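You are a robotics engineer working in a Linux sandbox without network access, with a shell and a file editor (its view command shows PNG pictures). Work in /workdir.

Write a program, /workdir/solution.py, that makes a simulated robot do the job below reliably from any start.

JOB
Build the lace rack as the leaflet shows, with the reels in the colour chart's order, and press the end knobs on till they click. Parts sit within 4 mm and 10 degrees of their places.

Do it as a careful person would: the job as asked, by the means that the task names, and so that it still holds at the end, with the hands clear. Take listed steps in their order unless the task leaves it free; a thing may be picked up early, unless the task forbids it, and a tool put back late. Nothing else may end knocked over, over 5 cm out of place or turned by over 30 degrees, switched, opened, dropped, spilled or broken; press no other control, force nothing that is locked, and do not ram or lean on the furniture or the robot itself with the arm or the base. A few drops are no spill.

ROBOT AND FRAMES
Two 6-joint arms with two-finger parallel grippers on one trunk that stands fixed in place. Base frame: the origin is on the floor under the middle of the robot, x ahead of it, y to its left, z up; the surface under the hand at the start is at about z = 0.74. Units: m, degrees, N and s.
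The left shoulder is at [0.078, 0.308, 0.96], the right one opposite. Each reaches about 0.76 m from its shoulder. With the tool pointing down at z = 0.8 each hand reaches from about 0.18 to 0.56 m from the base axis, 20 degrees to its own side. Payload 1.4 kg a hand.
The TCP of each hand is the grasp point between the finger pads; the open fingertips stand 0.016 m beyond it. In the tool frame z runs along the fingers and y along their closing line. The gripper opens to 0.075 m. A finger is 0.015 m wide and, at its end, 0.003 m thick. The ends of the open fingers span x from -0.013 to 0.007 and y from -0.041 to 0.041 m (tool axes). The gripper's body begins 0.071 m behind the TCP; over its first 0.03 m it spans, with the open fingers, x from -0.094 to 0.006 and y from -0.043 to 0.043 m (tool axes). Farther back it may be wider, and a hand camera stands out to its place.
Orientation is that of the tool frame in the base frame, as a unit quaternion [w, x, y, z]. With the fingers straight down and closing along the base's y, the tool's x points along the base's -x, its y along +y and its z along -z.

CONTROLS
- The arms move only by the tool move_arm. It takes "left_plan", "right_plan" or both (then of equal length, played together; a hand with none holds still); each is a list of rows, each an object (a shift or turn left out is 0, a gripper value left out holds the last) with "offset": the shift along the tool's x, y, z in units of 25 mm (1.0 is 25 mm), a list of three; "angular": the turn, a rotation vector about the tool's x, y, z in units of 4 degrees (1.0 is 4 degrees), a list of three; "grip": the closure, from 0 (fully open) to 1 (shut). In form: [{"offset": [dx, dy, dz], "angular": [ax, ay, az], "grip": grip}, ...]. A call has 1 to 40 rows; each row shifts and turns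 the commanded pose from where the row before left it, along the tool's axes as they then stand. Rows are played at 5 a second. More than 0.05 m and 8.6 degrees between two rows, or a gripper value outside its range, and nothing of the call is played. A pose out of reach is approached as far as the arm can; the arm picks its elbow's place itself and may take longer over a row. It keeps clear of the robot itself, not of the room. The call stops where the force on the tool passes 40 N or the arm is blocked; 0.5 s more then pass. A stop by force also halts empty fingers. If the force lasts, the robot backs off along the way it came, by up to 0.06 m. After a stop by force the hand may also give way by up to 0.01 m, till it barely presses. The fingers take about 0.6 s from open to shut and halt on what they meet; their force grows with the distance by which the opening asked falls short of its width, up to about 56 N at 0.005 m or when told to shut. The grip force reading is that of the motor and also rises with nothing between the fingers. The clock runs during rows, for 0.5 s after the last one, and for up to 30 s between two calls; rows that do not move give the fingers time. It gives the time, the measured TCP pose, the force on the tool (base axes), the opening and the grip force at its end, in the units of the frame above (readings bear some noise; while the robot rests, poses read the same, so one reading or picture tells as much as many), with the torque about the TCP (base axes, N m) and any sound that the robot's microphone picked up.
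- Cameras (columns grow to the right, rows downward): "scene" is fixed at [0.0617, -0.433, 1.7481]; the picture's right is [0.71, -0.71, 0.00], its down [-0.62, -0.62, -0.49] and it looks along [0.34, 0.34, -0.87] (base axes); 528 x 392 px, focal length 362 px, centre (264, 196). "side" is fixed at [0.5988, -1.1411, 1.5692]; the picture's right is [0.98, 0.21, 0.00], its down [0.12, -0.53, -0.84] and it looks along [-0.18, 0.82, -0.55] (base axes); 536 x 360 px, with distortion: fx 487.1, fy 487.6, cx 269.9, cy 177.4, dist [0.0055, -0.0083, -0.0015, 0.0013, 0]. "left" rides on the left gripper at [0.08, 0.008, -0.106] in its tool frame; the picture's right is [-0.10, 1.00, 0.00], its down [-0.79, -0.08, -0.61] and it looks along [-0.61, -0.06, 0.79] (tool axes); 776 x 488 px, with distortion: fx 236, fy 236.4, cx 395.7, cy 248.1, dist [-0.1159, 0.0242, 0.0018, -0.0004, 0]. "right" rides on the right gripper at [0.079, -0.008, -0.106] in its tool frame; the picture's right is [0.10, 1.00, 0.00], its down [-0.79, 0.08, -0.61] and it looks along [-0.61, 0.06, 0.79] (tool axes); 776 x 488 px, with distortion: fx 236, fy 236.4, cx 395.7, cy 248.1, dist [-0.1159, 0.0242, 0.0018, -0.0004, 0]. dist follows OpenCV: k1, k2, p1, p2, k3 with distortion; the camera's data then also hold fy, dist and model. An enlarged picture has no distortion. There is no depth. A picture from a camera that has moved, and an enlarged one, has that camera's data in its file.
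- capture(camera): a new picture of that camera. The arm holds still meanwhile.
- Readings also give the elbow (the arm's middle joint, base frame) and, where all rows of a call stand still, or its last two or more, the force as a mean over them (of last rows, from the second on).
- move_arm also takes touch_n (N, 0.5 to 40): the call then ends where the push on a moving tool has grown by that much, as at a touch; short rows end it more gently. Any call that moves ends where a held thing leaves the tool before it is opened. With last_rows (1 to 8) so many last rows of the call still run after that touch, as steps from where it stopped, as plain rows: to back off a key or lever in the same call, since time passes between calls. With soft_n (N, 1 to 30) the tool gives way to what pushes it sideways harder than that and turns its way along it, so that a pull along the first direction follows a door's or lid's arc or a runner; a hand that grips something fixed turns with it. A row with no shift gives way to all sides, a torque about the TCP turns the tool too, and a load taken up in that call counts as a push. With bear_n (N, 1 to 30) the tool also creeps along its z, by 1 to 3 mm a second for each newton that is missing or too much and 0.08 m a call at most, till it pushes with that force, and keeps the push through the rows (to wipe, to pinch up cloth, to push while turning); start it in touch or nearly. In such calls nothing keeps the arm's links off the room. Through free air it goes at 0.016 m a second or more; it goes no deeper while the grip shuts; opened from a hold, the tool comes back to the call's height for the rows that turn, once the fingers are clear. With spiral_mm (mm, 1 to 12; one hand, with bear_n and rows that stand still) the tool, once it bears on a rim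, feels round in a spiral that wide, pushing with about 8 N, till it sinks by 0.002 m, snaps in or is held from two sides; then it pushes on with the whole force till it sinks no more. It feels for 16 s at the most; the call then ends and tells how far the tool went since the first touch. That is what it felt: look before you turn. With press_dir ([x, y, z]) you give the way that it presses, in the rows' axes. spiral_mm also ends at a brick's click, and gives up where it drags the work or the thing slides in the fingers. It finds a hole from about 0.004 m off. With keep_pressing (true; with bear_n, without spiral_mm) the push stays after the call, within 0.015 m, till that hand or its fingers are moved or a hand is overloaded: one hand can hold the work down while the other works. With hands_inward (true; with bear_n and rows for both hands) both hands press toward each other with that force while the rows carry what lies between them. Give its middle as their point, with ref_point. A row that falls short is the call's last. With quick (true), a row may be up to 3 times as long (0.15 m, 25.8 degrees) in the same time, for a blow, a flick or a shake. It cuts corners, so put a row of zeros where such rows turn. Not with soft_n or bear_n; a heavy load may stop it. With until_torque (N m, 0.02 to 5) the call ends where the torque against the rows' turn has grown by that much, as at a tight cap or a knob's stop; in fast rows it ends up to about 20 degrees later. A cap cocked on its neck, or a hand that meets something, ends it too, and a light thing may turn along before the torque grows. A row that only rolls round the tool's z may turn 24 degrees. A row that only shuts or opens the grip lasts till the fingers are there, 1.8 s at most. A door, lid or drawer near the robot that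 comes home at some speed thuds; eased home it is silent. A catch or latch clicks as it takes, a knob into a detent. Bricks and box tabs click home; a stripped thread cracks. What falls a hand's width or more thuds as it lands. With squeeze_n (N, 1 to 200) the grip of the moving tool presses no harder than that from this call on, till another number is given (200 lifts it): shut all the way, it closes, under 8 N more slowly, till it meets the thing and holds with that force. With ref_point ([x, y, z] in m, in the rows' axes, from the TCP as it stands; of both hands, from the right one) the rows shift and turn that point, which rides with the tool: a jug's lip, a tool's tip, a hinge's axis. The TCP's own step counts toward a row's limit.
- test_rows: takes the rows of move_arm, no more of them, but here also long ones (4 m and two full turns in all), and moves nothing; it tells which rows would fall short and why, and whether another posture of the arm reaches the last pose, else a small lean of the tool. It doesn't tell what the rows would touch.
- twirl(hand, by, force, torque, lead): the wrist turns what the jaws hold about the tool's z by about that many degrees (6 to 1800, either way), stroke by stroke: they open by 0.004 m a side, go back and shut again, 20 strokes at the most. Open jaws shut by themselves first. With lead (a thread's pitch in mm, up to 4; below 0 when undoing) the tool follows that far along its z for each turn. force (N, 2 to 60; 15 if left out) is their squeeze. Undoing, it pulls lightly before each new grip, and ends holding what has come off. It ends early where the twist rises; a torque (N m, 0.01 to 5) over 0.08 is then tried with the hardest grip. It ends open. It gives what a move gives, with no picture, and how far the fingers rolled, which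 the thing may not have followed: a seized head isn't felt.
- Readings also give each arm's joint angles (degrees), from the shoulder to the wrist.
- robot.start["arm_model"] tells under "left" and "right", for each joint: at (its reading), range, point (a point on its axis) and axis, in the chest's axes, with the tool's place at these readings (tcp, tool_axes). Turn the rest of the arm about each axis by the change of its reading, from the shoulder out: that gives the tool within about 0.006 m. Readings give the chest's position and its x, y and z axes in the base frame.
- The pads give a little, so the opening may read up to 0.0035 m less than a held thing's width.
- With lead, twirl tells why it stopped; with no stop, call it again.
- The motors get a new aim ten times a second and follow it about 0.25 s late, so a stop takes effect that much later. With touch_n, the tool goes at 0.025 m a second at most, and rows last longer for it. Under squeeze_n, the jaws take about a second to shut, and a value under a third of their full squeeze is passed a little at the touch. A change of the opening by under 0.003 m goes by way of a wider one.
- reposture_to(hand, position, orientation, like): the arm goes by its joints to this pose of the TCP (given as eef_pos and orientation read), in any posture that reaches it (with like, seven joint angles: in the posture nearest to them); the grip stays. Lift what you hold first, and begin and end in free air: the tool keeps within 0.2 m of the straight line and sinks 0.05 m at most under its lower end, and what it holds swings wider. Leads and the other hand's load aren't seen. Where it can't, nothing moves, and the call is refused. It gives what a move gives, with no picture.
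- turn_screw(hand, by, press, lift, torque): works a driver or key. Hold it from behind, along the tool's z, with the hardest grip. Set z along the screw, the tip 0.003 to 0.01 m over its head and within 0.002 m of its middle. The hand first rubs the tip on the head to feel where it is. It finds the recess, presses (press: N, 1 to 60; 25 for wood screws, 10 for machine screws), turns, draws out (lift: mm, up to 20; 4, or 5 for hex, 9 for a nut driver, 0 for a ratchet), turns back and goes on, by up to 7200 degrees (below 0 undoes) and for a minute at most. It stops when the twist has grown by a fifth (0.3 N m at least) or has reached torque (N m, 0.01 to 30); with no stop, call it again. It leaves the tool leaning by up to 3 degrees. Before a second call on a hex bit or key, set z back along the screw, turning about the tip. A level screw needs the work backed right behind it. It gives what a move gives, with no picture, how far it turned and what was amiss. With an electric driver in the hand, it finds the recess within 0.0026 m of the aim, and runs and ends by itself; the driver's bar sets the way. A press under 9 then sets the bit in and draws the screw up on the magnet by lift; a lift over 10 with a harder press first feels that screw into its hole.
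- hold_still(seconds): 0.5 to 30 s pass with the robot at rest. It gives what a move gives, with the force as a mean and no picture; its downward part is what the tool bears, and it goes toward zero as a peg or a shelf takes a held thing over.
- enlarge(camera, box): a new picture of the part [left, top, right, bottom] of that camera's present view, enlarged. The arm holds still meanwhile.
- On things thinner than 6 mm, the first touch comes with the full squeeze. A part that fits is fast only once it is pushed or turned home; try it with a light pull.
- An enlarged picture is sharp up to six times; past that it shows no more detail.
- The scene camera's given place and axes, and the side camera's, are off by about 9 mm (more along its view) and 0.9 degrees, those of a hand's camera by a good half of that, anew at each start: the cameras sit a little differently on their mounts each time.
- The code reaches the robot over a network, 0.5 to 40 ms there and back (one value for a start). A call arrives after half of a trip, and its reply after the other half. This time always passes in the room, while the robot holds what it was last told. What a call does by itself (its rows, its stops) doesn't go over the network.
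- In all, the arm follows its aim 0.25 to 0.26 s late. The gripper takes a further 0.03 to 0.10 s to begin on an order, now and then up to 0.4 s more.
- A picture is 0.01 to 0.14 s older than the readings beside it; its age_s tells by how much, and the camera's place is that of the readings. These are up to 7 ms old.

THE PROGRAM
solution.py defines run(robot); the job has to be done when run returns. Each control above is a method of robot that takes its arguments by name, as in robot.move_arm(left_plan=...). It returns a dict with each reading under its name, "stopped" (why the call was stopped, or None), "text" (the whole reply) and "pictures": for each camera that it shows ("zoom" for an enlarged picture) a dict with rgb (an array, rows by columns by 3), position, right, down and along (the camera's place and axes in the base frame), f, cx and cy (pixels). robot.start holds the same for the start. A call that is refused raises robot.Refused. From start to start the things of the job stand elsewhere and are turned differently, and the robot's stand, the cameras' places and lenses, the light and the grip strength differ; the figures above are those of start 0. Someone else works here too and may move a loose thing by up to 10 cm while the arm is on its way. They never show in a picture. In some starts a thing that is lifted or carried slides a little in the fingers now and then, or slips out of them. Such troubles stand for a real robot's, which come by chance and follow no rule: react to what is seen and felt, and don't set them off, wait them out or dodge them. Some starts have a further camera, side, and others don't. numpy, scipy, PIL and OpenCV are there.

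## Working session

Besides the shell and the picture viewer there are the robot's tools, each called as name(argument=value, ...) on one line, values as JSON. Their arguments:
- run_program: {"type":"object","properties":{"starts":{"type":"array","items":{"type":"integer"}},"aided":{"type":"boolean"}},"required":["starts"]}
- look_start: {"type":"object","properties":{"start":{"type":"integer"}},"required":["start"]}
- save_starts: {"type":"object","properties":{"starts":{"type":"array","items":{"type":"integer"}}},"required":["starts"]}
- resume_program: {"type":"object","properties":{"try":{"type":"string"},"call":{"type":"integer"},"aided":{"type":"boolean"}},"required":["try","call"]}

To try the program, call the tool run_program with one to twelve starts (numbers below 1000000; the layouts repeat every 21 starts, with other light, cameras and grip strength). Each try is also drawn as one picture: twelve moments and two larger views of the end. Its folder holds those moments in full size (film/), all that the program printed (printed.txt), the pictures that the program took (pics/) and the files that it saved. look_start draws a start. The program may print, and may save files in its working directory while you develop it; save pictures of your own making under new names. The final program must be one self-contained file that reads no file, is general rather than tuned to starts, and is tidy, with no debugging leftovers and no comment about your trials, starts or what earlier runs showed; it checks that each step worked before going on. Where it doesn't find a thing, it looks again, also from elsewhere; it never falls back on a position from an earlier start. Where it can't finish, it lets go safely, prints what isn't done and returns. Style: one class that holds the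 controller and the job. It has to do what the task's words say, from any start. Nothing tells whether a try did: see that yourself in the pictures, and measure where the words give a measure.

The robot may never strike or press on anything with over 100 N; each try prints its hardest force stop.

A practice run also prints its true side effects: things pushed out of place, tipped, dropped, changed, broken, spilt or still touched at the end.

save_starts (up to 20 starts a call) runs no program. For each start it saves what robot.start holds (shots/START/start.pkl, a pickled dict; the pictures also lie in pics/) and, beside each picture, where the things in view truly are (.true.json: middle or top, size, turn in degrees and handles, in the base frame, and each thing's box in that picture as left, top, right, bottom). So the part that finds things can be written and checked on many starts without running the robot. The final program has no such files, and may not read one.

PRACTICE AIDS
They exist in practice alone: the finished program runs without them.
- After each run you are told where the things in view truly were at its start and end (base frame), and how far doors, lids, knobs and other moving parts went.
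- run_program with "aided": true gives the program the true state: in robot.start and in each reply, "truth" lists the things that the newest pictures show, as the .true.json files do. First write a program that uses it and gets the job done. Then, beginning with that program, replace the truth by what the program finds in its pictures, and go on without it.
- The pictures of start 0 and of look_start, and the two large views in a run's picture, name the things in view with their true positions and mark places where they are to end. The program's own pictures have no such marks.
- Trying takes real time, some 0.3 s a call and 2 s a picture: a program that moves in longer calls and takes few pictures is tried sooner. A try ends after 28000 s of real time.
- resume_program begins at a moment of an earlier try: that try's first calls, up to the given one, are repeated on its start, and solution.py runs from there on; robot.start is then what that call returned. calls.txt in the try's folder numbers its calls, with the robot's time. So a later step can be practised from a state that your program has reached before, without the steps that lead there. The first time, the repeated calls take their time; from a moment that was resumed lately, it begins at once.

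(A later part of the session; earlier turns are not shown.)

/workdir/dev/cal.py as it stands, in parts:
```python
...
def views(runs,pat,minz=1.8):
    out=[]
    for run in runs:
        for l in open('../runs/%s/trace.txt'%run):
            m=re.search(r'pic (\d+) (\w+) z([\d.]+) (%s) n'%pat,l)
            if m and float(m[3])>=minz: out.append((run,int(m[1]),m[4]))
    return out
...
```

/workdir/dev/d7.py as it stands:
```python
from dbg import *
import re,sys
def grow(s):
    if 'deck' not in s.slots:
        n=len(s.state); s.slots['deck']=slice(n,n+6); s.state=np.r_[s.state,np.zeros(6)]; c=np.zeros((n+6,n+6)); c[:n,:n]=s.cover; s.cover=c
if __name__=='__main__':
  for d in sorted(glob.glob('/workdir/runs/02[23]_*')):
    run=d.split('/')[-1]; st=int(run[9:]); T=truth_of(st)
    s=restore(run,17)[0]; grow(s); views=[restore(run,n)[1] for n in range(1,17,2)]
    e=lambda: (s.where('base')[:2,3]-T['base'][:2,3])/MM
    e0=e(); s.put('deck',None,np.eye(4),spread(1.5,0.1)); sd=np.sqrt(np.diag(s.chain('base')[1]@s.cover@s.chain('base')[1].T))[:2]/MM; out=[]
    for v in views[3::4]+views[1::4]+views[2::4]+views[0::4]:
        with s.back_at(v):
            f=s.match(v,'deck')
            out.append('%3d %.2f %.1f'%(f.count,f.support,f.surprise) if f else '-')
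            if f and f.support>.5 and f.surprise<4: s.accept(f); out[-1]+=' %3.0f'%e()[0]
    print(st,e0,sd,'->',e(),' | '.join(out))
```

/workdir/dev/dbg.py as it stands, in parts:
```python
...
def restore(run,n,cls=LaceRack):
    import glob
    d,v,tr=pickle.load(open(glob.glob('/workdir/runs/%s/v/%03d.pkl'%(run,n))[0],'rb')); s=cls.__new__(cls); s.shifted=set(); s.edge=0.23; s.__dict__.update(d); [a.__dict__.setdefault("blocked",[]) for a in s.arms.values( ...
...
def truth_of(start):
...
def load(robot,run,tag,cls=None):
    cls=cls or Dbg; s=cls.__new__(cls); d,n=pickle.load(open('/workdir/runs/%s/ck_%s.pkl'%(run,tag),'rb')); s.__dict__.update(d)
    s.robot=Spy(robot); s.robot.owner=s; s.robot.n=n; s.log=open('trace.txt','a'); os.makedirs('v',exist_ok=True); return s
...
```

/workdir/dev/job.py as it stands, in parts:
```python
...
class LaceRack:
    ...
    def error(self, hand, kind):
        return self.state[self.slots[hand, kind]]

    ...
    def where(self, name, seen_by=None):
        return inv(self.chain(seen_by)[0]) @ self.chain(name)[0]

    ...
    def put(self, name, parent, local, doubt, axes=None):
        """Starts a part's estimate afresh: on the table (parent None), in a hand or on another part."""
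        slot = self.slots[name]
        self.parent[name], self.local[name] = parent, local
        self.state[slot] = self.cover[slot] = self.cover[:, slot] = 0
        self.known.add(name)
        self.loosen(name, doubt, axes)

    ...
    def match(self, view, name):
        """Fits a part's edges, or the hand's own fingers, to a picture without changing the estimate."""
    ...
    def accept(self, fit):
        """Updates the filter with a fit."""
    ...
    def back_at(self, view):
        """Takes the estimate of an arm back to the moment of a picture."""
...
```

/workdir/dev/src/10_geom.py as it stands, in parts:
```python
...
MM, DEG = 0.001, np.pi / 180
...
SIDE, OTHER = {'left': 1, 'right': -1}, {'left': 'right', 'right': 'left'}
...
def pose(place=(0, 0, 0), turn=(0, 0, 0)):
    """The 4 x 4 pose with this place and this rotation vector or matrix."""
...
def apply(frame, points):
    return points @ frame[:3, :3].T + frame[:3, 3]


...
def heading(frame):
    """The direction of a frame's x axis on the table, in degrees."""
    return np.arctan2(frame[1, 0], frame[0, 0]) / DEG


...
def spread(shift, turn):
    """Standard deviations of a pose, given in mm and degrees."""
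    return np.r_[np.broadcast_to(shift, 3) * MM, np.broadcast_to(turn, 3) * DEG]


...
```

```bash
cd /workdir/dev; cat > d8.py <<'EOF'
from d7 import *
for d in sorted(glob.glob('/workdir/runs/02[23]_*')):
    run=d.split('/')[-1]; st=int(run[9:]); T=truth_of(st)
    s=restore(run,17)[0]; grow(s); views=[restore(run,n)[1] for n in range(1,17,2)]
    e=lambda: (s.where('base')[:2,3]-T['base'][:2,3])/MM
    e0=e(); s.put('deck',None,np.eye(4),spread((10,1,5),(0.3,0.01,1)),pose((.161,0,.825))); out=[]
    for v in views[3::4]+views[2::4]+views[1::4]+views[0::4]:
        with s.back_at(v):
            f=s.match(v,'deck')
            if f: out.append('%.2f %.1f'%(f.support,f.surprise))
            if f and f.support>.5 and f.surprise<4: s.accept(f)
    p=np.array([.161,0,.825])
    print(st,e0,'->',e(),'deck',(apply(s.where('deck'),p)-p)/MM,'%.1f'%heading(s.where('deck')),' | '.join(out), [ (s.error(h,'stand')/MM) for h in SIDE][0])
EOF
python3 d8.py; python3 - <<'EOF'
import pickle,numpy as np
for st in (0,2,9,11,19):
    d=pickle.load(open(f'/workdir/shots/{st}/start.pkl','rb')); m=d['arm_model']['left']
    print(st,d['chest position'],np.round(d['chest axes'],3).tolist(), [j['point'] for j in (m['joints'] if 'joints' in m else [])][:2] or str(m)[:300])
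EOF
```

```text
126 [-2.6  1.5] -> [-2.1  1.2] deck [-2.1 -0.   1.2] 0.2 0.95 0.4 | 0.89 0.7 | 0.99 0.3 | 0.97 0.6 | 0.87 0.3 [ 0.4 -0.1  0. ]
127 [-1.  -0.4] -> [-0.8  0.4] deck [-3.  -0.   1.3] -0.6 0.86 0.9 | 0.97 0.6 | 0.91 0.2 | 0.98 0.4 [-1.4  0.5  1.2]
128 [ 5.4 13.6] -> [ 5.1 10.8] deck [-0.6 -0.  -2.4] 1.7 0.92 1.9 | 0.94 1.0 | 0.60 0.6 | 0.91 2.3 [3.2 2.5 1.6]
130 [ 5.7 -0.7] -> [ 5.5 -0. ] deck [ 3.  -0.  -0.3] -0.6 0.90 1.1 | 0.87 0.8 | 0.89 0.1 | 0.81 0.4 [-1.2 -1.  -1.2]
131 [-1.1  5.3] -> [-0.7  4.8] deck [ 0. -0.  1.] 0.6 0.87 0.5 | 0.95 0.8 | 0.88 0.1 | 0.99 1.0 | 0.79 0.4 [1.4 0.5 2. ]
132 [ 7.7 -8. ] -> [ 7.2 -6.9] deck [4.7 0.  0.3] -1.1 0.90 1.4 | 0.95 0.1 | 0.91 0.4 | 0.99 0.4 [-3.   3.1  1.3]
133 [-11.2   5. ] -> [-10.5   4.7] deck [-10.5  -0.    0.7] 0.5 0.95 1.1 | 0.90 0.6 | 0.95 0.3 | 0.95 0.6 | 0.78 0.2 [0.6 0.1 0.8]
134 [-5.9 -1. ] -> [-5.2 -1.1] deck [-6.  -0.   0.9] 0.1 0.90 0.7 | 0.89 0.9 | 0.92 0.0 | 0.97 0.6 [0.5 1.2 2. ]
135 [-14.   -3.7] -> [-13.   -3.7] deck [-12.7  -0.    1.5] -0.1 0.96 1.4 | 0.88 1.0 | 0.45 0.6 | 0.55 0.3 | 0.19 0.1 [0.6 2.2 1.6]
136 [-7.9 -3.3] -> [-7.1 -3. ] deck [-9.  -0.   1.4] -0.0 0.93 1.2 | 0.89 0.9 | 0.77 0.4 | 0.88 0.5 [-0.5  2.4  0.3]
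137 [16.   0.6] -> [15.6  0.6] deck [ 6.4  0.  -7.5] -0.0 0.94 1.4 | 0.95 1.4 | 0.73 1.8 | 0.78 0.9 [-0.5  2.1  0.4]
138 [ 1.6 -0.4] -> [ 2.  -0.1] deck [ 0.5 -0.   1.5] -0.2 0.87 0.4 | 0.89 0.3 | 0.99 0.3 | 0.97 0.6 | 0.86 0.7 | 0.78 0.4 [-0.9 -0.9  1.5]
139 [3.4 5.4] -> [3.7 5.3] deck [-5.7 -0.  -8.2] 0.5 0.88 0.4 | 0.95 0.8 | 0.69 2.6 | 0.81 1.1 [0.6 1.  0.9]
140 [-4.7  2.1] -> [-4.4  1.9] deck [-3.4 -0.   0.4] 0.2 0.91 0.3 | 0.95 0.4 | 0.90 0.2 | 0.99 0.4 [0.3 0.6 0.3]
141 [-1.2 14.3] -> [-1.3 12.7] deck [-3.2 -0.   1.7] 1.6 0.90 1.5 | 0.90 1.2 | 0.96 0.5 | 0.99 0.6 | 0.95 0.8 [3.9 3.5 1. ]
142 [-1.3 12. ] -> [-0.3 11.2] deck [ 2.1 -0.   0.7] 1.2 0.94 0.7 | 0.93 1.6 | 0.99 0.2 | 0.86 1.5 [ 1.4 -0.   1.1]
143 [2.2 0.3] -> [2.1 0.3] deck [ 2.8 -0.   0.8] 0.1 0.92 0.1 | 0.86 0.6 | 0.58 0.3 | 0.53 0.7 [-0.2  0.7  1. ]
144 [ 2.  -1.5] -> [ 2.3 -1.3] deck [ 0.9 -0.   1.3] -0.0 0.96 0.4 | 0.89 0.6 | 0.99 0.2 | 0.88 0.8 [0.2 1.6 0.7]
145 [12.4 -1.3] -> [11.9 -1.6] deck [11.1 -0.   0.5] 0.2 0.91 1.0 | 0.94 0.7 | 0.94 0.5 | 0.95 0.6 [-0.4  3.   0.6]
149 [ 2.3 13.2] -> [ 2.7 10.7] deck [ 0.2 -0.  -2.4] 1.4 0.88 1.4 | 0.94 1.2 | 0.67 0.3 | 0.72 1.9 [2.6 0.8 0.8]
155 [-8.6 -0.3] -> [-7.7 -0.5] deck [-6.7 -0.   1.9] 0.5 0.91 0.8 | 0.97 0.7 | 0.84 0.1 | 0.98 0.6 | 0.92 0.4 | 0.87 0.5 [1.2 1.9 0.6]
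156 [-14.4  -4.1] -> [-13.2  -4.1] deck [-12.1  -0.    1.9] -0.3 0.95 1.5 | 0.93 1.2 | 0.57 0.2 | 0.72 0.5 | 0.31 0.1 [0.3 1.7 0.9]
157 [-9.4 -4. ] -> [-8.4 -3.7] deck [-7.4 -0.   1.6] -0.4 0.92 1.3 | 0.94 0.8 | 0.96 0.3 | 0.98 0.8 | 0.79 0.2 | 0.85 0.7 [-0.5  0.7  0.7]
158 [15.2  0.5] -> [14.3  0.6] deck [14.3 -0.   0.4] -0.1 0.92 1.3 | 0.94 1.6 | 0.57 0.8 | 0.53 0.4 [-1.   2.2 -0.2]
0 [0.0001, -0.0001, 0.96] [[1.0, -0.0, 0.0], [0.0, 1.0, 0.0], [0.0, 0.0, 1.0]] {'at': [-25.14, 5.63, 0.0, 103.35, 71.12, 90.39, -25.0], 'range': [[-148.0, 173.0], [-88.0, 118.0], [0.0, 0.0], [2.0, 175.0], [-88.0, 88.0], [2.0, 178.0], [-118.0, 118.0]], 'point': [[0.06, 0.3, -0.0409], [0.0781, 0.3085, 0.0], [0.0781, 0.3085, 0.0], [0.1016, 0.3195, 0.2627], [0.3289, 0.4262, 0.2398
2 [-0.0, 0.0002, 0.96] [[1.0, -0.0, 0.0], [0.0, 1.0, 0.0], [0.0, 0.0, 1.0]] {'at': [-15.69, 6.9, 0.0, 101.95, 71.65, 90.56, -15.56], 'range': [[-148.0, 173.0], [-88.0, 118.0], [0.0, 0.0], [2.0, 175.0], [-88.0, 88.0], [2.0, 178.0], [-118.0, 118.0]], 'point': [[0.06, 0.3, -0.0409], [0.0793, 0.3054, 0.0], [0.0793, 0.3054, 0.0], [0.1098, 0.314, 0.2621], [0.3517, 0.3819, 0.2397]
9 [0.0001, -0.0, 0.9599] [[1.0, -0.0, 0.0], [0.0, 1.0, 0.0], [0.0, 0.0, 1.0]] {'at': [-11.17, 7.34, 0.0, 101.66, 71.62, 90.58, -11.11], 'range': [[-148.0, 173.0], [-88.0, 118.0], [0.0, 0.0], [2.0, 175.0], [-88.0, 88.0], [2.0, 178.0], [-118.0, 118.0]], 'point': [[0.06, 0.3, -0.0409], [0.0796, 0.3039, 0.0], [0.0796, 0.3039, 0.0], [0.1127, 0.3104, 0.2618], [0.3591, 0.359, 0.2388
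11 [0.0, 0.0001, 0.9599] [[1.0, -0.0, 0.0], [0.0, 1.0, 0.0], [0.0, 0.0, 1.0]] {'at': [43.23, 15.19, 0.0, 91.63, 73.49, 90.44, 43.01], 'range': [[-148.0, 173.0], [-88.0, 118.0], [0.0, 0.0], [2.0, 175.0], [-88.0, 88.0], [2.0, 178.0], [-118.0, 118.0]], 'point': [[0.06, 0.3, -0.0409], [0.0746, 0.2863, 0.0], [0.0746, 0.2863, 0.0], [0.125, 0.2389, 0.2548], [0.3085, 0.0664, 0.2413],
19 [0.0, 0.0001, 0.9601] [[1.0, -0.0, 0.0], [0.0, 1.0, 0.0], [0.0, 0.0, 1.0]] {'at': [47.33, 23.1, 0.0, 80.54, 75.97, 90.44, 46.95], 'range': [[-148.0, 173.0], [-88.0, 118.0], [0.0, 0.0], [2.0, 175.0], [-88.0, 88.0], [2.0, 178.0], [-118.0, 118.0]], 'point': [[0.06, 0.3, -0.0409], [0.0735, 0.2853, 0.0], [0.0735, 0.2853, 0.0], [0.1437, 0.2091, 0.2428], [0.3147, 0.0237, 0.2434],
```

```bash
cd /workdir/runs; awk '/STEP the blue reel/{f=1} /STEP the purple/{f=0} f' 023_start155/trace.txt | grep -v "pic .*z1.0.*blue\|pic .* not in view\|reel tray" | cut -c1-150 | head -70; echo;  awk '/STEP the third knob/{f=1} f' 023_start145/trace.txt | grep -v "pic .*z1.0\|pic .* not in view\|sup 0.[0-3]"| cut -c1-150 | head -50
```

```text
  470 335 STEP the blue reel
  470 335 PICK blue right 1.8941
  475 338    pic 108 right z4.7 blue n 82 sup 0.91 sur 0.1 fat 0.03 [-0.   0.1  0.   0.   0.1 -0.1]
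  476 340    pic 109 right z4.6 blue n 107 sup 0.89 sur 0.8 fat -0.02 [-0.3  0.4  0.6  0.   0.2  0.1]
  478 341 at grasp blue [ 1.6 -0.5 -0.8  0.  -0.1 -0.1]
  481 343 TROUBLE the blue has slipped from the fingers
  494 349 STEP the blue reel
  508 357   candidate blue 2.2157 [ 384.1 -225.   -89.2]
  508 357   candidate blue 2.1415 [ 384.4 -225.1   90.4]
  508 357   candidate blue 2.1346 [ 384.1 -225.   -89.2]
  508 357   candidate blue 1.9030 [ 383.3 -224.9   90.5]
  508 357   candidate blue 1.7892 [ 384.8 -225.   -89.5]
  508 357   candidate blue 1.2873 [ 393.5 -235.7    5.9]
  508 357   candidate blue 1.2775 [ 393.8 -211.7    0.9]
  508 357   candidate blue 1.2399 [ 399.7 -210.5   -1.7]
  508 357   candidate blue 1.2041 [ 405.1 -229.2   25.6]
  508 357   candidate blue 1.1744 [ 392.3 -219.4   26.2]
  508 357   candidate blue 1.1715 [ 372.1 -226.5  159.9]
  508 357   candidate blue 1.1152 [ 404.4 -226.5  150.1]
  508 357 PICK blue right 1.8939
  516 360    pic 113 right z4.7 blue n 106 sup 0.85 sur 1.2 fat -0.03 [-1.3  0.1  1.5  0.   0.3  0.2]
  518 362    pic 114 right z4.6 blue n 82 sup 0.90 sur 0.7 fat 0.05 [-0.4  0.2  0.4  0.  -0.1 -0.1]
  521 365 at grasp blue [ 0.9  0.2  0.2 -0.2  0.3 -0.4]
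  524 368    pic 115 right z3.9 blue n 59 sup 0.88 sur 0.9 fat 0.05 [ 0.1  1.2  0.8  1.2 -0.5 -0. ]
  524 368    pic 115 right z3.9 blue n 59 sup 0.88 sur 0.4 fat 0.04 [ 0.1  1.2  0.8  1.6 -0.5 -0.1]
  534 373    pic 116 left z1.7 upright n 99 sup 0.66 sur 0.8 fat -0.24 [ 0.5 -0.8  0.6 -0.1  0.1 -0. ]
  534 373    pic 116 left z1.7 middle rod n 56 sup 0.47 sur 2.1 fat -0.29 [ 1.2 -0.2  0.1  0.   0.2 -0.1]
  534 373    pic 116 left z1.7 middle rod n 54 sup 0.53 sur 0.9 fat -0.08 [-3.1 -0.1 -0.3  0.   0.8 -0.1]
  537 376 head [-0.5 -0.4  0.  -0.  -0.  -0.4]
  538 378    pic 117 right z3.9 blue n 59 sup 0.79 sur 0.1 fat 0.08 [ 0.  -0.1  0.1 -0.  -0.  -0. ]
  538 378    pic 117 right z3.9 blue n 59 sup 0.80 sur 0.0 fat 0.09 [ 0.  -0.1  0.1 -0.  -0.  -0. ]
  538 379    pic 118 right z1.0 upright n 79 sup 0.80 sur 0.6 fat -0.04 [-0.3 -0.1 -0.2  0.1 -0.3 -0. ]
  538 379    pic 118 right z1.0 middle rod n 36 sup 0.74 sur 1.3 fat 0.01 [-0.4 -0.3 -0.7  0.1  1.1 -0.5]
  538 379 bore [24.2 -0.2  5.3]
  540 381    pic 119 left z1.8 middle rod n 40 sup 0.68 sur 1.6 fat -0.13 [-0.3  1.2 -0.9 -0.   0.9  0.9]
  540 381    pic 119 left z1.8 blue n 79 sup 0.70 sur 1.2 fat -0.07 [-0.  -1.3  0.6 -0.1 -0.3 -0.2]
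  540 381    pic 119 left z1.8 blue n 80 sup 0.68 sur 0.5 fat -0.08 [ 0.  -1.3  0.6 -1.1 -0.6 -0.1]
  540 381 bore left [11.  -2.4  2.5]
  540 382    pic 120 right z2.9 middle rod n 36 sup 0.82 sur 1.1 fat 0.09 [-0.4 -0.2 -0.1 -0.   0.2 -0.1]
  540 382    pic 120 right z2.9 blue n 59 sup 0.82 sur 0.3 fat 0.06 [ 0.   0.1 -0.1  0.  -0.   0. ]
  540 382    pic 120 right z2.9 blue n 59 sup 0.82 sur 0.2 fat 0.13 [ 0.   0.5 -0.5  0.3 -0.   0. ]
  540 382 bore right [11.  -2.3  2.7]
  542 383   line up [-0.1  1.5  1. ]
  542 384   line up [ 0.1  0.3 -1.6]
  543 385   line up [-0.3  0.7 -0.8]
  546 386 by joints 22 0 [0. 0. 0.] [-21.3   0.3  -0.2]
  547 387 by joints [1.2 1.3 0.3]
  550 390    pic 121 right z1.0 upright n 45 sup 0.86 sur 0.5 fat -0.02 [ 0.2 -0.1  0.4 -0.  -0.3 -0. ]
  550 390    pic 121 right z1.0 teal n 73 sup 0.66 sur 1.6 fat 0.26 [ 1.1  0.9  0.4 -0.  -3.  -1.1]
  550 390    pic 121 right z1.0 middle rod n 33 sup 0.62 sur 0.4 fat -0.11 [ 0.   0.1  0.1 -0.   0.1  0. ]
  550 390   on rod [22.8 52.2] 32.3292

  882 628 STEP the third knob
  891 630 PICK third knob left 0.9804
  896 633    pic 193 left z4.6 third knob n 89 sup 0.60 sur 0.9 fat -0.02 [ 0.1 -0.9  1.4 -0.  -0.1  0.2]
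  898 635    pic 194 left z4.8 third knob n 84 sup 0.67 sur 0.9 fat -0.02 [ 0.8 -0.4 -0.3  0.  -0.1  0.1]
  899 636 at grasp third knob [ 0.2 -1.6 -0.7  0.1 -0.2  0.2]
  902 639    pic 195 left z4.9 third knob n 52 sup 0.73 sur 0.8 fat -0.09 [ 0.2  0.2  0.6 -0.  -1.9  0.1]
  902 639    pic 195 left z4.9 third knob n 52 sup 0.73 sur 0.4 fat -0.02 [ 0.6  0.2  1.2 -0.1 -2.3  0.1]
  902 639 knob to [ 275. -105.] 0.9923
  912 641    pic 196 left z1.6 base n 45 sup 0.75 sur 1.9 fat 0.11 [1.2 0.2 2.6 0.3 0.1 0. ]
  912 641    pic 196 left z1.6 third knob n 52 sup 0.75 sur 0.9 fat -0.12 [ 0.5 -0.   0.2  0.  -0.3  0.1]
  912 641    pic 196 left z1.6 third knob n 52 sup 0.76 sur 0.4 fat -0.02 [ 1.1  0.1  1.   0.1 -0.8  0.4]
  916 645    pic 197 left z4.7 third knob n 86 sup 0.64 sur 1.0 fat 0.33 [-0.6 -2.2 -1.6  0.   0.  -0.2]
  923 646 PICK third knob right 1.8073
  928 649   lies 0.2710 0.2756
  928 649   LOOK WIDER third knob
  928 650 TROUBLE the third knob is not where it was
  938 652 STEP the third knob
  952 660   candidate third knob 2.0994 [ 344.9 -143.9 -115.8]
  952 660   candidate third knob 2.0843 [ 345.  -144.  -119.8]
  952 660   candidate third knob 2.0330 [ 344.6 -144.7 -123.4]
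  952 660   candidate third knob 1.5894 [ 344.4 -144.9 -105.3]
  952 660   candidate third knob 1.5121 [ 345.5 -143.3  -59.1]
  952 660   candidate third knob 1.4402 [ 343.8 -145.1    2.9]
  952 660   candidate third knob 1.1536 [ 318.4 -299.9   51. ]
  952 660   candidate third knob 1.1246 [ 244.5 -378.7  -30.8]
  952 660   candidate third knob 1.0896 [ 245.  -411.1  -26.2]
  952 660   candidate third knob 0.9673 [ 214.9 -432.1  -34. ]
  952 660   candidate third knob 0.9497 [ 411.8 -262.6   21.5]
  952 660   candidate third knob 0.8155 [ 319.1 -295.3  133.3]
  952 660 PICK third knob right 1.7989
  962 663    pic 203 right z4.9 third knob n 78 sup 0.81 sur 1.5 fat 0.10 [ 0.1 -3.3  0.2  0.4 -0.1 -0. ]
  963 665    pic 204 right z4.9 third knob n 80 sup 0.81 sur 1.7 fat -0.02 [ 0.1 -1.1  1.7  0.1 -0.   0.1]
  965 666 at grasp third knob [-0.4  1.4 -0.7 -0.6 -0.1 -0.3]
  967 669    pic 205 right z4.9 third knob n 54 sup 0.91 sur 0.4 fat 0.15 [-0.1  0.4 -0.2  0.   0.5  0.7]
  967 669    pic 205 right z4.9 third knob n 61 sup 0.92 sur 0.2 fat 0.15 [-0.1  0.4 -0.2 -0.   0.5  0.9]
  981 674    pic 206 left z1.9 upright n 96 sup 0.71 sur 1.0 fat -0.16 [ 0.5  0.2  1.2 -0.   0.2 -0. ]
  981 674    pic 206 left z1.9 high rod n 32 sup 0.66 sur 2.4 fat -0.20 [ 1.6 -0.3  0.   0.   0.4 -0.1]
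  984 676 head [-1.   0.3  0.1  0.1 -0.   0. ]
  986 679    pic 207 right z4.9 third knob n 52 sup 0.73 sur 0.6 fat 0.20 [-0.6 -0.1  0.  -0.  -0.1  0.1]
  986 679    pic 207 right z4.9 third knob n 52 sup 0.74 sur 0.7 fat 0.09 [-2.4  0.  -0.1 -0.  -0.4  0.5]
  986 680    pic 208 left z1.6 upright n 74 sup 0.78 sur 1.4 fat -0.18 [-1.3  0.2  0.  -0.1 -0.3  0.2]
  986 680    pic 208 left z1.6 high rod n 21 sup 0.66 sur 0.7 fat 0.00 [ 0.6  0.  -0.1  0.   0.4 -0.1]
  986 680    pic 208 left z1.6 third knob n 57 sup 0.66 sur 1.1 fat -0.17 [-0.6 -0.5 -1.2  0.  -0.  -0.7]
  986 680    pic 208 left z1.6 third knob n 57 sup 0.70 sur 1.0 fat -0.05 [-1.4 -0.2 -1.6 -0.  -0.5 -2.6]
  986 680    pic 208 left z1.6 grey n 60 sup 0.70 sur 1.6 fat -0.23 [-0.   1.5 -1.  -0.   0.1 -0.2]
  986 681    pic 209 right z1.6 upright n 45 sup 0.63 sur 0.7 fat -0.02 [ 0.5  0.7 -0.6  0.   0.  -0.1]
  986 681    pic 209 right z1.6 base n 75 sup 0.66 sur 1.3 fat -0.15 [-0.6 -0.6  0.2 -0.1  0.2 -0.1]
  986 681    pic 209 right z1.6 grey n 80 sup 0.65 sur 0.4 fat 0.07 [ 0.3 -0.1 -0.2 -0.   0.1 -0.1]
  986 681    pic 209 right z1.6 high rod n 11 sup 0.98 sur 0.2 fat 0.06 [ 0.   0.1 -0.  -0.   0.   0.1]
  986 682    pic 210 right z3.9 grey n 79 sup 0.63 sur 1.0 fat 0.02 [ 0.2 -0.2  0.2  0.  -0.  -0.1]
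```

```bash
cd /workdir/runs; grep -B6 -A3 -E "left the tool|thud|has slipped" 02[12]_*/trace.txt | grep -v "pic \|stops so far'\]$" | cut -c1-210 | head -50; grep -h "leant" 02*/trace.txt | cut -c1-100; grep -l leant 02*/trace.txt
```

```text
021_start105/trace.txt-   82  39   dragged [-26.    2.7 -26.9] [-16.    4.6  -2.5] 7.5833 [ 0.   0.   6.3 -0.4 -2.3 -0. ] [15.5, 0.5, -9.9] 0.0143
021_start105/trace.txt-   85  40   dragged [-16.    4.6 -31.3] [-5.7  8.1 -3.9] 8.4302 [-0.  -0.   6.7 -0.9 -0.9 -0. ] [14.2, 3.5, -10.7] 0.0158
021_start105/trace.txt-   88  41   dragged [-15.7   8.1 -32.7] [-4.8  7.  -4.3] 9.3097 [ 0.   0.   7.7 -0.8 -0.4 -0. ] [11.1, -0.1, -8.9] 0.0177
021_start105/trace.txt-   90  42   dragged [-24.8   7.  -33.1] [-6.8  5.6 -4.1] 10.2903 [ 0.   0.   9.2 -0.2 -1.  -0. ] [7.1, -5.6, -8.4] 0.0186
021_start105/trace.txt-   93  43   dragged [-16.8  -4.4 -32.9] [-5.   0.9 -7.1] 11.2996 [ 0.   0.  10.5  0.1 -0.9  0. ] [11.8, 3.9, -8.2] 0.0199
021_start105/trace.txt-   96  44   dragged [ -5.    0.9 -35.9] [ 1.5  4.8 -5.4] 11.9289 [ 0.   0.  12.4 -1.2 -0.5 -0. ] [-2.0, -6.1, -5.9] 0.0216
021_start105/trace.txt:   98  45   >> ['stopped in row 4 (right hand): the held thing left the tool; the commanded pose is now the measured one']
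021_start105/trace.txt:   98  45 TROUBLE the arm stopped: stopped in row 4 (right hand): the held thing left the tool; the commanded pose is now the measured one
021_start105/trace.txt-  105  48 STEP the upright
021_start105/trace.txt-  105  48 WAY 6 [436.1  74.6 -63.8] [390.   40.  -97.5]
021_start105/trace.txt-  105  48 DRAG left 6 6
--
021_start109/trace.txt-   79  38   dragged [ -1.1   2.5 -31.7] [ -1.8   4.3 -10.3] 7.2809 [-0.  -0.   2.4 -0.8  0.6  0. ] [8.1, -3.8, -13.7] 0.0124
021_start109/trace.txt-   82  39   dragged [ -1.8   4.3 -39.1] [-0.3  4.7 -8. ] 8.2957 [ 0.   0.   4.9 -1.1  0.7  0. ] [13.3, -7.8, -12.0] 0.0123
021_start109/trace.txt-   85  40   dragged [ -0.3   4.7 -36.8] [ 1.   5.2 -7. ] 9.2019 [ 0.  -0.   6.5 -1.3  0.6  0. ] [8.5, -6.7, -7.0] 0.0125
021_start109/trace.txt-   88  41   dragged [  1.    5.2 -35.8] [ 1.3  5.6 -5.9] 10.0046 [ 0.   0.   8.5 -1.3  0.4  0. ] [4.8, -5.9, -12.3] 0.0139
021_start109/trace.txt-   91  42   dragged [  1.3  -4.4 -34.7] [ 1.8  1.5 -3.6] 10.4154 [-0.  -0.  10.4 -0.4  0.1  0. ] [5.1, -5.1, -7.8] 0.0161
021_start109/trace.txt-   94  43   dragged [  1.8  -8.5 -32.4] [ 1.4  0.8 -4.8] 10.9547 [ 0.   0.  12.  -0.2 -0.3 -0. ] [4.2, -2.4, -7.7] 0.0185
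021_start109/trace.txt:   96  44   >> ['stopped in row 6 (left hand): the held thing left the tool; the commanded pose is now the measured one']
021_start109/trace.txt:   96  44 TROUBLE the arm stopped: stopped in row 6 (left hand): the held thing left the tool; the commanded pose is now the measured one
021_start109/trace.txt-  103  47 STEP the upright
021_start109/trace.txt-  103  47 WAY 12 [424.3 100.2 -16.9] [370.   70.  -97.5]
021_start109/trace.txt-  103  47 DRAG right 12 12
--
021_start109/trace.txt-  192  83   >> ['stops so far: 1']
021_start109/trace.txt-  192  83   dragged [-14.1  -6.1 -64.6] [-4.  -3.1 -9.8] 7.2850 [ 0.   0.   4.5 -0.2  0.4  0. ] [-3.9, 2.3, -9.6] 0.0192
021_start109/trace.txt-  195  84   >> ['stops so far: 1']
021_start109/trace.txt-  195  84   dragged [-14.  -13.1 -38.6] [ -7.4  -7.9 -11.1] 9.0608 [ 0.   0.  10.1  0.3  0.9 -0. ] [-0.3, 5.6, -5.8] 0.0216
021_start109/trace.txt-  199  85   >> ['stops so far: 1']
021_start109/trace.txt-  199  85   dragged [ -7.4 -17.9 -39.9] [-1.1 -7.2 -8.3] 10.3235 [ 0.  -0.  11.6 -0.5  1.2  0. ] [-3.5, 7.7, -5.5] 0.0235
021_start109/trace.txt:  201  86   >> ['stops so far: 1', 'stopped in row 8 (left hand): the held thing left the tool; the commanded pose is now the measured one']
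021_start109/trace.txt:  201  86 TROUBLE the arm stopped: stopped in row 8 (left hand): the held thing left the tool; the commanded pose is now the measured one
021_start109/trace.txt-  203  87   >> ['stops so far: 1']
021_start109/trace.txt-  204  88   >> ['stops so far: 1']
021_start109/trace.txt-  205  89   >> ['stops so far: 1']
--
022_start128/trace.txt-  430 321 by joints [18.3  2.1  1.1]
022_start128/trace.txt-  430 322 seen [17.5  3.6  1. ] [-0.3 -0.6  0.3  0.1  0.2 -0. ]
022_start128/trace.txt:  432 324   >> ['heard: thud']
--
022_start135/trace.txt-  351 294 by joints [19.9 -0.2 -0.5]
022_start135/trace.txt-  351 295 seen [19.3  1.1 -0.9] [-0.3  0.4  0.4  0.   0.4  0. ]
022_start135/trace.txt:  354 297   >> ['heard: thud']
 1043 705   >> ['the right forearm leant on something, up to 5 N']
 1044 706   >> ['the right forearm leant on something, up to 9 N']
 1044 707   >> ['the right forearm leant on something, up to 12 N']
 1045 708   >> ['the right forearm leant on something, up to 14 N']
 1046 709   >> ['the right forearm leant on something, up to 14 N']
 1047 710   >> ['the right forearm leant on something, up to 10 N']
 1049 711   >> ['the right forearm leant on something, up to 9 N']
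021_start105/trace.txt
```

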